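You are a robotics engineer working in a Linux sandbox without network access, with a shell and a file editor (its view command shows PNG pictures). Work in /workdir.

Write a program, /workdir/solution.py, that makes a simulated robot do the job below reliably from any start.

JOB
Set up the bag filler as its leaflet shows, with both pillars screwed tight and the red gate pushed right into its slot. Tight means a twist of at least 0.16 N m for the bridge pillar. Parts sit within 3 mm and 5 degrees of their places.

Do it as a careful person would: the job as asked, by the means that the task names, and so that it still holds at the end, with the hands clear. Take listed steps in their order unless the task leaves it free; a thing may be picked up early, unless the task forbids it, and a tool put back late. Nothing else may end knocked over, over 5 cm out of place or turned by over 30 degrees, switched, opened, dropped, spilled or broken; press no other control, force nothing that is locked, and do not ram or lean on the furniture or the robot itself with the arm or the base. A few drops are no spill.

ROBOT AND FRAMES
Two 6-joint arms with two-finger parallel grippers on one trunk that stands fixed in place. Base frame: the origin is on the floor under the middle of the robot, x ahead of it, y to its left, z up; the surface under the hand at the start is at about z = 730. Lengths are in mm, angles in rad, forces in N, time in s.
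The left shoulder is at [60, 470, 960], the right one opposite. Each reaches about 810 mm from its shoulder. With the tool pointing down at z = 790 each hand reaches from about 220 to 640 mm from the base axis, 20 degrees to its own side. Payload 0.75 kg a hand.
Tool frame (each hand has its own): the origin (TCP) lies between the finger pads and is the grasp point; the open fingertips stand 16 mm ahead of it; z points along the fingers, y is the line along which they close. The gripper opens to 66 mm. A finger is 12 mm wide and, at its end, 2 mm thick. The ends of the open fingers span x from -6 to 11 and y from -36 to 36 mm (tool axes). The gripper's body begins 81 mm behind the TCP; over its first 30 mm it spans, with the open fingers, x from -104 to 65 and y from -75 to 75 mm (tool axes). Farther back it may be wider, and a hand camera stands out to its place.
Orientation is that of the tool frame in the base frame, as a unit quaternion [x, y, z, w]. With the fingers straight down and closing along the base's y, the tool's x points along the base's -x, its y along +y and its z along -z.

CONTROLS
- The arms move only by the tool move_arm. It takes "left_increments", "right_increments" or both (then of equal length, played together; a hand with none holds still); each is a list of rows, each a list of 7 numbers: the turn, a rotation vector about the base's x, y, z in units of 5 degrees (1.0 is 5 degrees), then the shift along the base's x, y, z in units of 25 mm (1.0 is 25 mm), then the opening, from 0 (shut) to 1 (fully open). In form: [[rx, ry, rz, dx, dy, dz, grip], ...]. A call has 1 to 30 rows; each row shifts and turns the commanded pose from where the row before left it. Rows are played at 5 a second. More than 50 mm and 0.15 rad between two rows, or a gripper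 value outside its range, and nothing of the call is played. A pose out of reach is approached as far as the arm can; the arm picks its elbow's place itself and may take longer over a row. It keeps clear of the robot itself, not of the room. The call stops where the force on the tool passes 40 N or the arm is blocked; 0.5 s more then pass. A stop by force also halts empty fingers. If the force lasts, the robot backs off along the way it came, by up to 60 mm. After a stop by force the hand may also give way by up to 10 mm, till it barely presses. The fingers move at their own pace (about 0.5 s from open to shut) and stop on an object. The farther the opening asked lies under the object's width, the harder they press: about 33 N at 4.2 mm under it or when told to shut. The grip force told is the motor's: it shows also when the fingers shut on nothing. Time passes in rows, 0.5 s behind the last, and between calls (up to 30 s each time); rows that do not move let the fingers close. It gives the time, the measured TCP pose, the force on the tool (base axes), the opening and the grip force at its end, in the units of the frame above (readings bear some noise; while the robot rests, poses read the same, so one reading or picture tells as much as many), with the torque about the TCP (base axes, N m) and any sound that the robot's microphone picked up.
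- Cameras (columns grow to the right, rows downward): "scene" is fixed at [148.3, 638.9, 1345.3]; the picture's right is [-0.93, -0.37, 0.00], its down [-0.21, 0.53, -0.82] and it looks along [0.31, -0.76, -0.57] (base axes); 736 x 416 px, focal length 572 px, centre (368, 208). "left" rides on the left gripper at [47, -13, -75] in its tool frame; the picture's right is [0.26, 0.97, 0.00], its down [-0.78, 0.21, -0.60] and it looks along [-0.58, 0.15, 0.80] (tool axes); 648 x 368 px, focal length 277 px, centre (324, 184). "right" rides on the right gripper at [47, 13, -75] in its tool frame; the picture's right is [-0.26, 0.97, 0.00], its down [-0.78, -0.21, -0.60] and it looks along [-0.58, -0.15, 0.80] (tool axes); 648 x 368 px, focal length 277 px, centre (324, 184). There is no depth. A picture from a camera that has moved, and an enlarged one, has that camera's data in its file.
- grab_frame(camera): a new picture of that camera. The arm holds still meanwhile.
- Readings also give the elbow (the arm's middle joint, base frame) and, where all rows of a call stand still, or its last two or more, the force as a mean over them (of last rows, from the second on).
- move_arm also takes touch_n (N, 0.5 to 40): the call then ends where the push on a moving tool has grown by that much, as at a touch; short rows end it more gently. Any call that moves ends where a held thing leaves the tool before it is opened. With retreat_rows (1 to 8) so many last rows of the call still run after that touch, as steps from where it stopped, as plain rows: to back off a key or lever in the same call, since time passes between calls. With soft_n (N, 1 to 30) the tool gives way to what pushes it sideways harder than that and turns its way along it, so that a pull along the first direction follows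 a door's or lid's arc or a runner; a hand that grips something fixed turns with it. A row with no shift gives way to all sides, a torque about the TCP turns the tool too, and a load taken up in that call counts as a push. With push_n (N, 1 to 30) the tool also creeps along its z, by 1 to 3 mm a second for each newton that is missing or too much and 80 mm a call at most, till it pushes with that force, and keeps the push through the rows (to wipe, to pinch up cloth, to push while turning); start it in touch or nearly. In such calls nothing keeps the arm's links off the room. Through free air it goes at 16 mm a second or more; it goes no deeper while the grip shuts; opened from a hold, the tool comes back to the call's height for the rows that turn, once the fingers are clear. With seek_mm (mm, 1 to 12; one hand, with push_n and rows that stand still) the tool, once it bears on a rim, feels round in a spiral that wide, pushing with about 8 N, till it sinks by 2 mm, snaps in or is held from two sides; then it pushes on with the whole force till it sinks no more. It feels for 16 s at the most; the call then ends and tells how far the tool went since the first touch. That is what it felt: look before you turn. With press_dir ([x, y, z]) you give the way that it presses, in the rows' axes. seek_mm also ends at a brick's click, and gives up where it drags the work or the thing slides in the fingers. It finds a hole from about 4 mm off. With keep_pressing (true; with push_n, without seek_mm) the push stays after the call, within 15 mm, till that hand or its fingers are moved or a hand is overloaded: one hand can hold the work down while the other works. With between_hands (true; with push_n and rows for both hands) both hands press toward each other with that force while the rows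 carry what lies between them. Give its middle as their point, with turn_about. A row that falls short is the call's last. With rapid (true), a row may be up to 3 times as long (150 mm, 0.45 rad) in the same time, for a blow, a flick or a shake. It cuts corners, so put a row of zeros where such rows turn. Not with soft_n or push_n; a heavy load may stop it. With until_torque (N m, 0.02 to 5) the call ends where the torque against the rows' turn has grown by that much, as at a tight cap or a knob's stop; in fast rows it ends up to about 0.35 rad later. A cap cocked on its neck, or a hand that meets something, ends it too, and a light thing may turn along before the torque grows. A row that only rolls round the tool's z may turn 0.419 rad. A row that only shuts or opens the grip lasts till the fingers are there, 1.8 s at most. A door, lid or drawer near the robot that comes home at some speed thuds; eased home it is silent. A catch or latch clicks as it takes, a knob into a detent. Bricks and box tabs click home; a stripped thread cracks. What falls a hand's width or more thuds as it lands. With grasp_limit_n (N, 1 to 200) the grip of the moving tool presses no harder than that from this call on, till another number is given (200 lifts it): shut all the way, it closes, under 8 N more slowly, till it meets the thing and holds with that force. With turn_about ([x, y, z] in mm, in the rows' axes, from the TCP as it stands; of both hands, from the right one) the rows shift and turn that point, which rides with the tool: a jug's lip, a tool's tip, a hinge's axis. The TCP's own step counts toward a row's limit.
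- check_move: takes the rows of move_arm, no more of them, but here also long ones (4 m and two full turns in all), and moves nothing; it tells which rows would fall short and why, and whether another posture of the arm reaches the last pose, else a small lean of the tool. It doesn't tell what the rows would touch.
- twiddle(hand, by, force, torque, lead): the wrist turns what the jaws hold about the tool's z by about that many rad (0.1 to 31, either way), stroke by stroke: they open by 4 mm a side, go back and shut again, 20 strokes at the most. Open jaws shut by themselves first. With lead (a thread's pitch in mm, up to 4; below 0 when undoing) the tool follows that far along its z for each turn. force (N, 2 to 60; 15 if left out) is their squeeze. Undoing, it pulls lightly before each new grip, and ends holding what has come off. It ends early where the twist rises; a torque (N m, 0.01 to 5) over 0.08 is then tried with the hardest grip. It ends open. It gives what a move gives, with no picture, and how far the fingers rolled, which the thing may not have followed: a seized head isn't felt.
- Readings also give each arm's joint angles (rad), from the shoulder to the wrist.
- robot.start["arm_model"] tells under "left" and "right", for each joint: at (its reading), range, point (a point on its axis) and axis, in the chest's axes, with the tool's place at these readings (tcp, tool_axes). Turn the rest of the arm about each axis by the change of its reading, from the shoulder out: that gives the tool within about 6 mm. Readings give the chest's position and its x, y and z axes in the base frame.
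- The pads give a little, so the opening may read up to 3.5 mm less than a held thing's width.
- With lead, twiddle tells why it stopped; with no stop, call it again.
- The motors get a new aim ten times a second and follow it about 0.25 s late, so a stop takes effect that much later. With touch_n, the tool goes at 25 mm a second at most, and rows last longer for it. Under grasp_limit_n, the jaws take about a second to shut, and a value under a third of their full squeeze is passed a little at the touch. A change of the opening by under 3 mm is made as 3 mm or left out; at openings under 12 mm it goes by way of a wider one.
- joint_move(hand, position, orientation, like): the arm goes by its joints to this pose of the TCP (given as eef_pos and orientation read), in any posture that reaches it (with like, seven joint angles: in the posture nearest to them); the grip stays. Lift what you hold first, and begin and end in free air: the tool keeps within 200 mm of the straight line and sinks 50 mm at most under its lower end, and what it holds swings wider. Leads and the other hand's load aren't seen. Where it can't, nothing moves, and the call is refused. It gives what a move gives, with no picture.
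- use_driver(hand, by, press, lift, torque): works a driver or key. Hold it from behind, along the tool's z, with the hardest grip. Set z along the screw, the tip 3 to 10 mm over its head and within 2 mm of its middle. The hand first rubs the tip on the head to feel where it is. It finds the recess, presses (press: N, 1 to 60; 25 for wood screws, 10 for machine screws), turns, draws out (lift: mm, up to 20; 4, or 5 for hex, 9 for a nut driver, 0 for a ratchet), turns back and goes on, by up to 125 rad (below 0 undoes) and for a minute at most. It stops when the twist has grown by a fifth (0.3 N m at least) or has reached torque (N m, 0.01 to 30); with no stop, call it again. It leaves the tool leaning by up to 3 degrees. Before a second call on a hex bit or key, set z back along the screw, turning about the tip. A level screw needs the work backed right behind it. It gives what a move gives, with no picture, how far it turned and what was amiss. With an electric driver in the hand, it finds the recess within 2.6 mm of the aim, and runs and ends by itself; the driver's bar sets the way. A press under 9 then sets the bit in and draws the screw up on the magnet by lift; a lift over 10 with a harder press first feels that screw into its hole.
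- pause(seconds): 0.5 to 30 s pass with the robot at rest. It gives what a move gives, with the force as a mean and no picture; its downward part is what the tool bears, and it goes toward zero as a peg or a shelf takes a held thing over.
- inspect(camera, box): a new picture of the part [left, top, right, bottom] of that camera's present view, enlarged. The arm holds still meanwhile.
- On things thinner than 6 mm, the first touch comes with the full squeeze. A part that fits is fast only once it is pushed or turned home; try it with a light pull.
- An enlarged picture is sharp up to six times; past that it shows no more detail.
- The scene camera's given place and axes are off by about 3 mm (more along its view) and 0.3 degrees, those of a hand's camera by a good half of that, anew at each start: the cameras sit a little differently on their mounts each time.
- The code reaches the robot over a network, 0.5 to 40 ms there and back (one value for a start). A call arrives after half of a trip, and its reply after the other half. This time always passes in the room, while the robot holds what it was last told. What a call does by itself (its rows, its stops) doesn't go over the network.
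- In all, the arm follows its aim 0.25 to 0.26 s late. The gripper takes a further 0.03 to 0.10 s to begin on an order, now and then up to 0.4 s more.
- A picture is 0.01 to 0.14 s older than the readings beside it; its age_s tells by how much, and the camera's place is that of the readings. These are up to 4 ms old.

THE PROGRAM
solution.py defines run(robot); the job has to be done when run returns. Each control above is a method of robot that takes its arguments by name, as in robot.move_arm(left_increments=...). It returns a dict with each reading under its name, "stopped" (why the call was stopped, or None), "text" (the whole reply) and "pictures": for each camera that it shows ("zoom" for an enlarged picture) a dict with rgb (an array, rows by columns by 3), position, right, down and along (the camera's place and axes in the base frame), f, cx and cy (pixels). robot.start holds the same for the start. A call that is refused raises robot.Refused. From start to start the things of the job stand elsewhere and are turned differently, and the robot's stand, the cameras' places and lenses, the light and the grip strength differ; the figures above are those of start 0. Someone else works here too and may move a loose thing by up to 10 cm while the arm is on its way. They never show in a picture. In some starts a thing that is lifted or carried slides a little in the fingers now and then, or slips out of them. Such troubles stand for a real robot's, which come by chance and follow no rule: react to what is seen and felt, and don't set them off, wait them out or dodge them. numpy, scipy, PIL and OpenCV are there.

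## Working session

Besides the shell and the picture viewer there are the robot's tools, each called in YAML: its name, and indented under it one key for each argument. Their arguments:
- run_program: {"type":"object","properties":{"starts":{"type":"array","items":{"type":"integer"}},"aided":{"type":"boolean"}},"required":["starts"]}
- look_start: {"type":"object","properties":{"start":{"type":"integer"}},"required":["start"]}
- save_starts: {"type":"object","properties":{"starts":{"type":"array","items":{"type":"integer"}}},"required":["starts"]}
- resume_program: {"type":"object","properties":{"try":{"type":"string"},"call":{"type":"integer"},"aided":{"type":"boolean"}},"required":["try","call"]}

Start 0 reads:
t: 0.0
left_eef_pos: [310.4, 169.5, 1065.4]
left_orientation: [0.002, 1.0, 0.006, -0.004]
left_force: [-0.8, 0.0, 0.5]
left_moment: [0.04, 0.01, -0.05]
left_grip_width: 66.0
left_gripper_force: 0.0
left_joint angles: [0.876, 0.117, 0.0, 1.407, 0.0, 1.634, 0.873]
left_elbow: [119.9, 397.0, 1251.0]
right_eef_pos: [376.8, -177.1, 985.6]
right_orientation: [-0.003, 1.0, -0.005, -0.006]
right_force: [-0.2, 0.9, -0.4]
right_moment: [-0.02, 0.02, 0.0]
right_grip_width: 66.0
right_gripper_force: 0.0
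right_joint angles: [0.745, 0.274, 0.0, 1.456, 0.0, 1.429, 0.74]
right_elbow: [161.8, -375.9, 1232.9]
chest position: [0.0, 0.1, 960.0]
chest axes: [[1.0, 0.0, 0.0], [0.0, 1.0, 0.0], [0.0, 0.0, 1.0]]
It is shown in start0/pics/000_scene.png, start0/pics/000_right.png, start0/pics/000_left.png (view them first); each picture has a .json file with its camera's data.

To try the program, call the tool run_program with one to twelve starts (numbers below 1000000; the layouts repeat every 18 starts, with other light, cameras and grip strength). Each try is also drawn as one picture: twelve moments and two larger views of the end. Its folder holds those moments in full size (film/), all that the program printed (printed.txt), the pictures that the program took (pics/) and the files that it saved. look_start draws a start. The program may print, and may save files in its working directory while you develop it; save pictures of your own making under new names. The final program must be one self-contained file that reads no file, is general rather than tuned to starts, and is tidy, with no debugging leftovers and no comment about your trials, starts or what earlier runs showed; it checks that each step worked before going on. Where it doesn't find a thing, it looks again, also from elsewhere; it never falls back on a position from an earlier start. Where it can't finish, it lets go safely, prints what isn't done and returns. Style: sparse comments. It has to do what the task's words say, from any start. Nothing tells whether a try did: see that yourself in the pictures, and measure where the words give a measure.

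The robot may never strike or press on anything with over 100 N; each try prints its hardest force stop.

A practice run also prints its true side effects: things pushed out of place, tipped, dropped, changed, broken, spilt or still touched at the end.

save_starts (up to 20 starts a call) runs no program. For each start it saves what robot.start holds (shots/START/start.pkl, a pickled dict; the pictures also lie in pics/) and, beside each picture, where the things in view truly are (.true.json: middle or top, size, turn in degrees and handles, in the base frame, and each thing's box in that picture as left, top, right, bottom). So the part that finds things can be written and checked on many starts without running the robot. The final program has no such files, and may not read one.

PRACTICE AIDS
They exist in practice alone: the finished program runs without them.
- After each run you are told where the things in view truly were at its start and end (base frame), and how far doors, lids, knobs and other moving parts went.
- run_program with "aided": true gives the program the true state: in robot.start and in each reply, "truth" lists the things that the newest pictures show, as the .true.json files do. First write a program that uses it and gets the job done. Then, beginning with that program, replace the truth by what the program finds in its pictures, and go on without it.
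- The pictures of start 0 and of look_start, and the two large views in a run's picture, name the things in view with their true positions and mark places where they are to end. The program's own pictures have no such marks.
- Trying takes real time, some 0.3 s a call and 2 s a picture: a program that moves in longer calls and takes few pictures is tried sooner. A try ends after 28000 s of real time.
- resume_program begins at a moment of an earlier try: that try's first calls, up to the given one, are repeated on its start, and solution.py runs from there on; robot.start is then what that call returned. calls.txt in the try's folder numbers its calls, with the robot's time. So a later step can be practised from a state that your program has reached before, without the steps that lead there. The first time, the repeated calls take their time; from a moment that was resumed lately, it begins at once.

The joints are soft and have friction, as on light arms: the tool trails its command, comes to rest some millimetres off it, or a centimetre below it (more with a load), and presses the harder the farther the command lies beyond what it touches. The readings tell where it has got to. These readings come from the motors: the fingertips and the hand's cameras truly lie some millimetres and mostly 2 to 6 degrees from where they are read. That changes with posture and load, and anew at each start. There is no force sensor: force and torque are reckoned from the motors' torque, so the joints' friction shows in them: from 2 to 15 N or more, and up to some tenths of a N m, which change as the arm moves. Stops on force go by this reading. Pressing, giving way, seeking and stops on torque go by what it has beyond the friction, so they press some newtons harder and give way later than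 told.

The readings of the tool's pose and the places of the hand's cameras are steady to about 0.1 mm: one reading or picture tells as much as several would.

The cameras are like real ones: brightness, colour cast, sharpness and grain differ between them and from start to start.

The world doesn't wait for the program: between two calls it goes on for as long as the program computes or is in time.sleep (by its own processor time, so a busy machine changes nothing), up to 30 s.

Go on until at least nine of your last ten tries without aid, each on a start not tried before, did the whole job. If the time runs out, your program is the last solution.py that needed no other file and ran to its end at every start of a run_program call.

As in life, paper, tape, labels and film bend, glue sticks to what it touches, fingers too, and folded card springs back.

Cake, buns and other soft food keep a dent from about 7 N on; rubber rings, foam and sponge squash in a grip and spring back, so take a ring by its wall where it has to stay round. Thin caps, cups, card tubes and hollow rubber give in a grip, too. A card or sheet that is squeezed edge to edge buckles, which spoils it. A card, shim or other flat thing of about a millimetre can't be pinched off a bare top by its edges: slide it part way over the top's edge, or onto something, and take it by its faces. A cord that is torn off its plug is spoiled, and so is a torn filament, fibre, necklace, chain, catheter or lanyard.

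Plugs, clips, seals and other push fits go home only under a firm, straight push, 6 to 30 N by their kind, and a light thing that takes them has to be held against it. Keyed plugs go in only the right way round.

```bash
cd /workdir; ls -laR . | head -50; cat start0/pics/*.json; nproc; free -g; python3 --version
```

```text
.:
total 16
drwxr-xr-x  4 agent agent 4096 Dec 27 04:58 .
drwxr-xr-x 22 root  root  4096 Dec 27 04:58 ..
drwxr-xr-x  2 agent agent 4096 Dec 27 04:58 pics
drwxr-xr-x  3 agent agent 4096 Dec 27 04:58 start0

./pics:
total 8
drwxr-xr-x 2 agent agent 4096 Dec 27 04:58 .
drwxr-xr-x 4 agent agent 4096 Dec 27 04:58 ..

./start0:
total 12
drwxr-xr-x 3 agent agent 4096 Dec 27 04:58 .
drwxr-xr-x 4 agent agent 4096 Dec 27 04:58 ..
drwxr-xr-x 2 agent agent 4096 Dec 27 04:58 pics

./start0/pics:
total 1216
drwxr-xr-x 2 agent agent   4096 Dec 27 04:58 .
drwxr-xr-x 3 agent agent   4096 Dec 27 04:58 ..
-rw-r--r-- 1 agent agent    196 Jan  1  1970 000_left.json
-rw-r--r-- 1 agent agent 337215 Jan  1  1970 000_left.png
-rw-r--r-- 1 agent agent    199 Jan  1  1970 000_right.json
-rw-r--r-- 1 agent agent 339796 Jan  1  1970 000_right.png
-rw-r--r-- 1 agent agent    195 Jan  1  1970 000_scene.json
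-rw-r--r-- 1 agent agent 543869 Jan  1  1970 000_scene.png
{"position": [263.7, 156.8, 1141.3], "right": [-0.2525, 0.9675, 0.0142], "down": [0.7818, 0.1953, 0.5921], "along": [0.5701, 0.1607, -0.8057], "f": 277.0, "cx": 324.0, "cy": 184.0, "age_s": 0.034}{"position": [330.6, -164.2, 1061.6], "right": [0.2515, 0.9677, -0.0135], "down": [0.7838, -0.1955, 0.5894], "along": [0.5677, -0.1588, -0.8077], "f": 277.0, "cx": 324.0, "cy": 184.0, "age_s": 0.048}{"position": [148.3, 638.9, 1345.3], "right": [-0.9274, -0.374, 0.0], "down": [-0.2146, 0.5322, -0.819], "along": [0.3063, -0.7595, -0.5738], "f": 571.5, "cx": 368.0, "cy": 208.0, "age_s": 0.082}2
               total        used        free      shared  buff/cache   available
Mem:               3           0           3           0           0           3
Swap:              0           0           0
Python 3.13.15
```

View /workdir/start0/pics/000_scene.png

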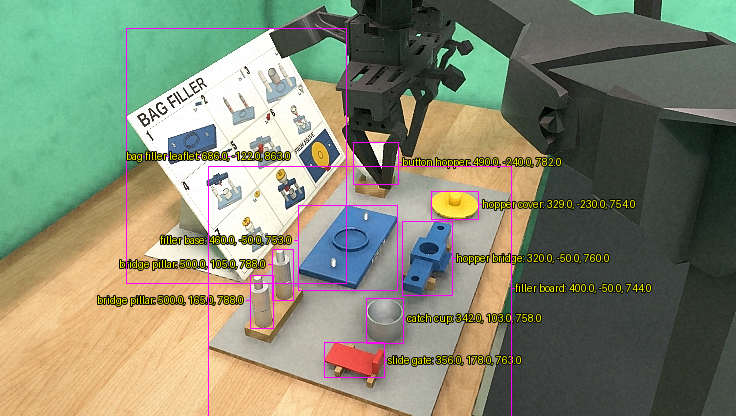

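View /workdir/start0/pics/000_right.png

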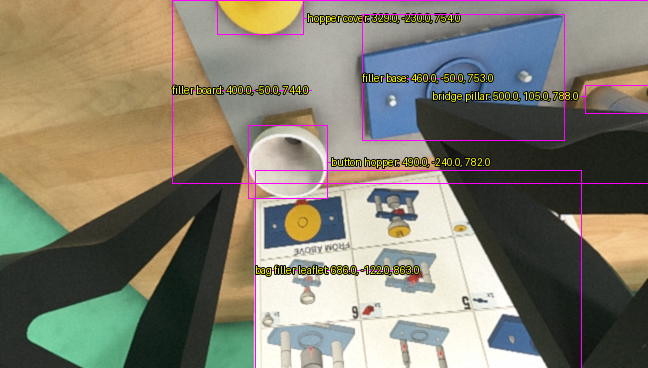

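View /workdir/start0/pics/000_left.png

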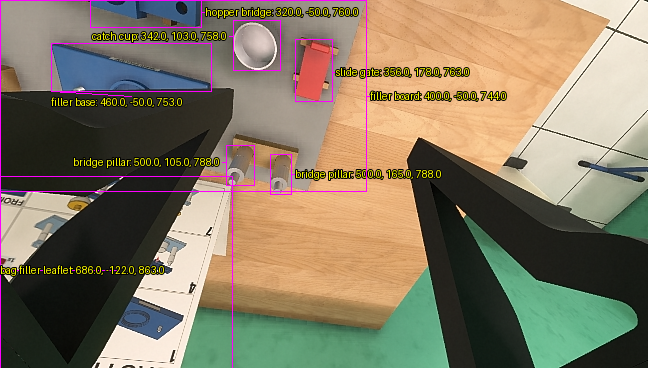

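save_starts:
  starts: [0,1,2,3,4,5,6,7,8,9,10,11,12,13,14,15,16,17]

```text
shots/0: start.pkl, pics/000_scene.true.json, pics/000_right.true.json, pics/000_left.true.json
shots/1: start.pkl, pics/000_scene.true.json, pics/000_right.true.json, pics/000_left.true.json
shots/2: start.pkl, pics/000_scene.true.json, pics/000_right.true.json, pics/000_left.true.json
shots/3: start.pkl, pics/000_scene.true.json, pics/000_right.true.json, pics/000_left.true.json
shots/4: start.pkl, pics/000_scene.true.json, pics/000_right.true.json, pics/000_left.true.json
shots/5: start.pkl, pics/000_scene.true.json, pics/000_right.true.json, pics/000_left.true.json
shots/6: start.pkl, pics/000_scene.true.json, pics/000_right.true.json, pics/000_left.true.json
shots/7: start.pkl, pics/000_scene.true.json, pics/000_right.true.json, pics/000_left.true.json
shots/8: start.pkl, pics/000_scene.true.json, pics/000_right.true.json, pics/000_left.true.json
shots/9: start.pkl, pics/000_scene.true.json, pics/000_right.true.json, pics/000_left.true.json
shots/10: start.pkl, pics/000_scene.true.json, pics/000_right.true.json, pics/000_left.true.json
shots/11: start.pkl, pics/000_scene.true.json, pics/000_right.true.json, pics/000_left.true.json
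shots/12: start.pkl, pics/000_scene.true.json, pics/000_right.true.json, pics/000_left.true.json
shots/13: start.pkl, pics/000_scene.true.json, pics/000_right.true.json, pics/000_left.true.json
shots/14: start.pkl, pics/000_scene.true.json, pics/000_right.true.json, pics/000_left.true.json
shots/15: start.pkl, pics/000_scene.true.json, pics/000_right.true.json, pics/000_left.true.json
shots/16: start.pkl, pics/000_scene.true.json, pics/000_right.true.json, pics/000_left.true.json
shots/17: start.pkl, pics/000_scene.true.json, pics/000_right.true.json, pics/000_left.true.json
```

```bash
cd /workdir; cat > solution.py <<'E'
import numpy as np
from PIL import Image
def run(robot):
    print(robot.start.keys())
    print(robot.start["text"])
    print(robot.start["arm_model"])
    print([m for m in dir(robot)])
    for i,b in enumerate([[120,20,350,290],[130,90,240,200],[190,50,300,160],[230,30,340,140],[160,150,270,260],[220,110,330,220],[190,190,300,290],[260,100,350,200],[290,190,460,300],[230,230,410,400],[340,140,490,230]]):
        r=robot.inspect(camera="scene",box=b)
        print(r["text"], r["pictures"].keys(), r["pictures"]["zoom"]["rgb"].shape)
E
```

```text
(no output)
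```

run_program:
  starts: [0]
  aided: true

```text
start 0: the program ran to its end; ended at 0 s after 11 calls; force stops 0; side effects: none; picture: runs/002_start0/film.png
truly, at the start (base frame, mm): catch cup middle [342.0, 103.0, 758.0], turned 18.0 degrees; hopper bridge middle [320.0, -50.0, 760.0], turned -90.0 degrees; slide gate middle [356.0, 178.0, 763.0], turned -90.0 degrees; button hopper middle [490.0, -240.0, 782.0], turned -90.0 degrees; hopper cover middle [329.0, -230.0, 754.0], turned -117.0 degrees; bridge pillar middle [500.0, 165.0, 788.0], turned -90.0 degrees; bridge pillar middle [500.0, 105.0, 788.0], turned -90.0 degrees; filler base middle [460.0, -50.0, 753.0], turned -90.0 degrees; filler board middle [400.0, -50.0, 744.0], turned -90.0 degrees; bag filler leaflet middle [686.0, -122.0, 863.0], turned -89.0 degrees
truly, at the end (base frame, mm): catch cup middle [342.0, 103.0, 758.0], turned 18.0 degrees; hopper bridge middle [320.0, -50.0, 760.0], turned -90.0 degrees; slide gate middle [356.0, 178.0, 763.0], turned -90.0 degrees; button hopper middle [490.0, -240.0, 782.0], turned -90.0 degrees; hopper cover middle [329.0, -230.0, 754.0], turned -117.0 degrees; bridge pillar middle [500.0, 165.0, 788.0], turned -90.0 degrees; bridge pillar middle [500.0, 105.0, 788.0], turned -90.0 degrees; filler base middle [460.0, -50.0, 753.0], turned -90.0 degrees; filler board middle [400.0, -50.0, 744.0], turned -90.0 degrees; bag filler leaflet middle [686.0, -122.0, 863.0], turned -89.0 degrees
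], [312.0, 167.1, 305.0], [311.0, 168.4, 200.3]], 'axis': [[0.0, 0.0, -1.0], [0.7687, 0.6397, 0.0], [0.0, 0.0, 0.0], [0.7687, 0.6397, 0.0], [-0.639, 0.7678, -0.0469], [0.7686, 0.6397, 0.0003], [0.0098, -0.0122, 0.9999]], 'slides': [False, False, False, False, False, False, False], 'tcp': [310.2, 169.6, 105.3], 'tool_axes': [[-1.0, 0.0035, 0.009], [0.0036, 0.9999, 0.0121], [-0.009, 0.0122, -0.9999]]}, 'right': {'at': [0.7456, 0.27437, 0.0, 1.45473, 0.0007, 1.42925, 0.74019], 'range': [[-3.05433, 3.05433], [-1.81514, 1.22173], [0.0, 0.0], [0.03491, 3.10669], [-3.05433, 3.05433], [-1.8326, 2.19911], [-3.05433, 3.05433]], 'point': [[60.0, -470.0, -48.1], [60.0, -470.0, 0.0], [60.0, -470.0, 0.0], [161.8, -376.0, 272.7], [306.9, -242.0, 241.1], [379.5, -175.0, 225.4], [378.1, -176.2, 120.6]], 'axis': [[0.0, 0.0, 1.0], [-0.6784, 0.7347, 0.0], [0.0, 0.0, 0.0], [-0.6784, 0.7347, 0.0], [0.7255, 0.6699, -0.1577], [-0.6783, 0.7348, 0.0006], [-0.0128, -0.0109, -0.9999]], 'slides': [False, False, False, False, False, False, False], 'tcp': [377.0, -177.2, 25.6], 'tool_axes': [[-0.9999, -0.0044, 0.012], [-0.0045, 0.9999, -0.0109], [-0.012, -0.0109, -0.9999]]}}
['Refused', '__class__', '__delattr__', '__dict__', '__dir__', '__doc__', '__eq__', '__firstlineno__', '__format__', '__ge__', '__getattr__', '__getattribute__', '__getstate__', '__gt__', '__hash__', '__init__', '__init_subclass__', '__le__', '__lt__', '__module__', '__ne__', '__new__', '__reduce__', '__reduce_ex__', '__repr__', '__setattr__', '__sizeof__', '__static_attributes__', '__str__', '__subclasshook__', '__weakref__', '_answer', '_n', 'start']
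1.54 times; it has an f, cx and cy of its own dict_keys(['zoom']) (416, 736, 3)
3.78 times; it has an f, cx and cy of its own dict_keys(['zoom']) (416, 736, 3)
3.78 times; it has an f, cx and cy of its own dict_keys(['zoom']) (416, 736, 3)
3.78 times; it has an f, cx and cy of its own dict_keys(['zoom']) (416, 736, 3)
3.78 times; it has an f, cx and cy of its own dict_keys(['zoom']) (416, 736, 3)
3.78 times; it has an f, cx and cy of its own dict_keys(['zoom']) (416, 736, 3)
4.16 times; it has an f, cx and cy of its own dict_keys(['zoom']) (416, 736, 3)
4.16 times; it has an f, cx and cy of its own dict_keys(['zoom']) (416, 736, 3)
3.78 times; it has an f, cx and cy of its own dict_keys(['zoom']) (416, 736, 3)
2.45 times; it has an f, cx and cy of its own dict_keys(['zoom']) (416, 736, 3)
4.62 times; it has an f, cx and cy of its own dict_keys(['zoom']) (416, 736, 3)
```

```bash
cd /workdir; ls -R runs | head -60; cat runs/002_start0/printed.txt | head -c 5000; cat shots/0/pics/000_scene.true.json; cat runs/002_start0/calls.txt
```

```text
runs:
002_start0

runs/002_start0:
calls.txt
film
film.png
pics
printed.txt
solution.py

runs/002_start0/film:
00_0s.png
01_0s.png
02_0s.png
03_0s.png
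04_0s.png
05_0s.png
06_0s.png
07_0s.png
08_0s.png
09_0s.png
10_0s.png
11_0s.png

runs/002_start0/pics:
000_left.json
000_left.png
000_right.json
000_right.png
000_scene.json
000_scene.png
001_zoom.json
001_zoom.png
002_zoom.json
002_zoom.png
003_zoom.json
003_zoom.png
004_zoom.json
004_zoom.png
005_zoom.json
005_zoom.png
006_zoom.json
006_zoom.png
007_zoom.json
007_zoom.png
008_zoom.json
008_zoom.png
009_zoom.json
009_zoom.png
010_zoom.json
010_zoom.png
011_zoom.json
011_zoom.png
dict_keys(['stopped', 'text', 't', 'left_eef_pos', 'left_orientation', 'left_force', 'left_moment', 'left_grip_width', 'left_gripper_force', 'left_joint angles', 'left_elbow', 'right_eef_pos', 'right_orientation', 'right_force', 'right_moment', 'right_grip_width', 'right_gripper_force', 'right_joint angles', 'right_elbow', 'chest position', 'chest axes', 'truth', 'pictures', 'arm_model'])
t: 0.0
left_eef_pos: [310.4, 169.5, 1065.4]
left_orientation: [0.002, 1.0, 0.006, -0.004]
left_force: [-0.8, 0.0, 0.5]
left_moment: [0.04, 0.01, -0.05]
left_grip_width: 66.0
left_gripper_force: 0.0
left_joint angles: [0.876, 0.117, 0.0, 1.407, 0.0, 1.634, 0.873]
left_elbow: [119.9, 397.0, 1251.0]
right_eef_pos: [376.8, -177.1, 985.6]
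right_orientation: [-0.003, 1.0, -0.005, -0.006]
right_force: [-0.2, 0.9, -0.4]
right_moment: [-0.02, 0.02, 0.0]
right_grip_width: 66.0
right_gripper_force: 0.0
right_joint angles: [0.745, 0.274, 0.0, 1.456, 0.0, 1.429, 0.74]
right_elbow: [161.8, -375.9, 1232.9]
chest position: [0.0, 0.1, 960.0]
chest axes: [[1.0, 0.0, 0.0], [0.0, 1.0, 0.0], [0.0, 0.0, 1.0]]
{'left': {'at': [0.87668, 0.11764, 0.0, 1.40621, -0.00035, 1.63328, 0.87232], 'range': [[-3.05433, 3.05433], [-1.81514, 1.22173], [0.0, 0.0], [0.03491, 3.10669], [-3.05433, 3.05433], [-1.8326, 2.19911], [-3.05433, 3.05433]], 'point': [[60.0, 470.0, -48.0], [60.0, 470.0, 0.0], [60.0, 470.0, 0.0], [120.4, 397.5, 290.9], [248.2, 243.9, 300.3], [312.0, 167.1, 305.0], [311.0, 168.4, 200.3]], 'axis': [[0.0, 0.0, -1.0], [0.7687, 0.6397, 0.0], [0.0, 0.0, 0.0], [0.7687, 0.6397, 0.0], [-0.639, 0.7678, -0.0469], [0.7686, 0.6397, 0.0003], [0.0098, -0.0122, 0.9999]], 'slides': [False, False, False, False, False, False, False], 'tcp': [310.2, 169.6, 105.3], 'tool_axes': [[-1.0, 0.0035, 0.009], [0.0036, 0.9999, 0.0121], [-0.009, 0.0122, -0.9999]]}, 'right': {'at': [0.7456, 0.27437, 0.0, 1.45473, 0.0007, 1.42925, 0.74019], 'range': [[-3.05433, 3.05433], [-1.81514, 1.22173], [0.0, 0.0], [0.03491, 3.10669], [-3.05433, 3.05433], [-1.8326, 2.19911], [-3.05433, 3.05433]], 'point': [[60.0, -470.0, -48.1], [60.0, -470.0, 0.0], [60.0, -470.0, 0.0], [161.8, -376.0, 272.7], [306.9, -242.0, 241.1], [379.5, -175.0, 225.4], [378.1, -176.2, 120.6]], 'axis': [[0.0, 0.0, 1.0], [-0.6784, 0.7347, 0.0], [0.0, 0.0, 0.0], [-0.6784, 0.7347, 0.0], [0.7255, 0.6699, -0.1577], [-0.6783, 0.7348, 0.0006], [-0.0128, -0.0109, -0.9999]], 'slides': [False, False, False, False, False, False, False], 'tcp': [377.0, -177.2, 25.6], 'tool_axes': [[-0.9999, -0.0044, 0.012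], [-0.0045, 0.9999, -0.0109], [-0.012, -0.0109, -0.9999]]}}
['Refused', '__class__', '__delattr__', '__dict__', '__dir__', '__doc__', '__eq__', '__firstlineno__', '__format__', '__ge__', '__getattr__', '__getattribute__', '__getstate__', '__gt__', '__hash__', '__init__', '__init_subclass__', '__le__', '__lt__', '__module__', '__ne__', '__new__', '__reduce__', '__reduce_ex__', '__repr__', '__setattr__', '__sizeof__', '__static_attributes__', '__str__', '__subclasshook__', '__weakref__', '_answer', '_n', 'start']
1.54 times; it has an f, cx and cy of its own dict_keys(['zoom']) (416, 736, 3)
3.78 times; it has an f, cx and cy of its own dict_keys(['zoom']) (416, 736, 3)
3.78 times; it has an f, cx and cy of its own dict_keys(['zoom']) (416, 736, 3)
3.78 times; it has an f, cx and cy of its own dict_keys(['zoom']) (416, 736, 3)
3.78 times; it has an f, cx and cy of its own dict_keys(['zoom']) (416, 736, 3)
3.78 times; it has an f, cx and cy of its own dict_keys(['zoom']) (416, 736, 3)
4.16 times; it has an f, cx and cy of its own dict_keys(['zoom']) (416, 736, 3)
4.16 times; it has an f, cx and cy of its own dict_keys(['zoom']) (416, 736, 3)
3.78 times; it has an f, cx and cy of its own dict_keys(['zoom']) (416, 736, 3)
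2.45 times; it has an f, cx and cy of its own dict_keys(['zoom']) (416, 736, 3)
4.62 times; it has an f, cx and cy of its own dict_keys(['zoom']) (416, 736, 3)
{"time_s": 0.0, "things": [{"name": "catch cup", "centre": [342.0, 103.0, 758.0], "size": [51.0, 51.0, 38.0], "yaw": 18.0, "tilt": 0, "foot_top_z": [739.0, 777.0], "box": [366, 298, 403, 343]}, {"name": "hopper bridge", "centre": [320.0, -50.0, 760.0], "size": [166.0, 56.0, 38.0], "yaw": -90.0, "tilt": 0, "foot_top_z": [741.0, 779.0], "box": [402, 221, 452, 295]}, {"name": "slide gate", "centre": [356.0, 178.0, 763.0], "size": [34.0, 74.0, 24.0], "yaw": -90.0, "tilt": 0, "foot_top_z": [751.0, 775.0], "box": [324, 342, 384, 377]}, {"name": "button hopper", "centre": [490.0, -240.0, 782.0], "size": [84.0, 84.0, 70.0], "yaw": -90.0, "tilt": 0, "foot_top_z": [747.0, 817.0], "box": [353, 142, 398, 184]}, {"name": "hopper cover", "centre": [329.0, -230.0, 754.0], "size": [86.0, 86.0, 30.0], "yaw": -117.0, "tilt": 0, "foot_top_z": [739.0, 769.0], "box": [431, 191, 478, 219]}, {"name": "bridge pillar", "centre": [500.0, 165.0, 788.0], "size": [24.0, 24.0, 99.0], "yaw": -90.0, "tilt": 0, "foot_top_z": [739.0, 838.0], "box": [250, 275, 273, 328]}, {"name": "bridge pillar", "centre": [500.0, 105.0, 788.0], "size": [24.0, 24.0, 99.0], "yaw": -90.0, "tilt": 0, "foot_top_z": [739.0, 838.0], "box": [272, 249, 293, 300]}, {"name": "filler base", "centre": [460.0, -50.0, 753.0], "size": [190.0, 100.0, 28.0], "yaw": -90.0, "tilt": 0, "foot_top_z": [739.0, 767.0], "box": [298, 205, 397, 290]}, {"name": "filler board", "centre": [400.0, -50.0, 744.0], "size": [540.0, 320.0, 29.0], "yaw": -90.0, "tilt": 0, "foot_top_z": [730.0, 759.0], "box": [208, 166, 511, 416]}, {"name": "bag filler leaflet", "centre": [686.0, -122.0, 863.0], "size":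 [420.0, 193.0, 265.0], "yaw": -89.0, "tilt": 0, "foot_top_z": [730.0, 995.0], "box": [126, 28, 346, 283]}]}1 0.0 s inspect
2 0.0 s inspect
3 0.0 s inspect
4 0.1 s inspect
5 0.1 s inspect
6 0.1 s inspect
7 0.1 s inspect
8 0.1 s inspect
9 0.1 s inspect
10 0.1 s inspect
11 0.1 s inspect
```

```bash
cd /workdir; mkdir -p tmp; cat > mont.py <<'E'
import sys
from PIL import Image
def mont(files,out,cols=2,scale=1.0):
    ims=[Image.open(f).convert('RGB') for f in files]
    ims=[i.resize((int(i.width*scale),int(i.height*scale)),Image.LANCZOS) for i in ims]
    w=max(i.width for i in ims);h=max(i.height for i in ims)
    rows=(len(ims)+cols-1)//cols
    M=Image.new('RGB',(w*cols,h*rows))
    for k,i in enumerate(ims): M.paste(i,((k%cols)*w,(k//cols)*h))
    M.save(out)
if __name__=='__main__':
    mont(sys.argv[4:],sys.argv[1],int(sys.argv[2]),float(sys.argv[3]))
E
python3 mont.py tmp/a.png 2 1.2 runs/002_start0/pics/00[2-7]_zoom.png;python3 mont.py tmp/b.png 2 1.2 runs/002_start0/pics/00[89]_zoom.png runs/002_start0/pics/01[01]_zoom.png; python3 mont.py tmp/c.png 3 0.8 $(for i in $(seq 0 17); do echo shots/$i/pics/000_scene.png; done)
```

```text
(no output)
```

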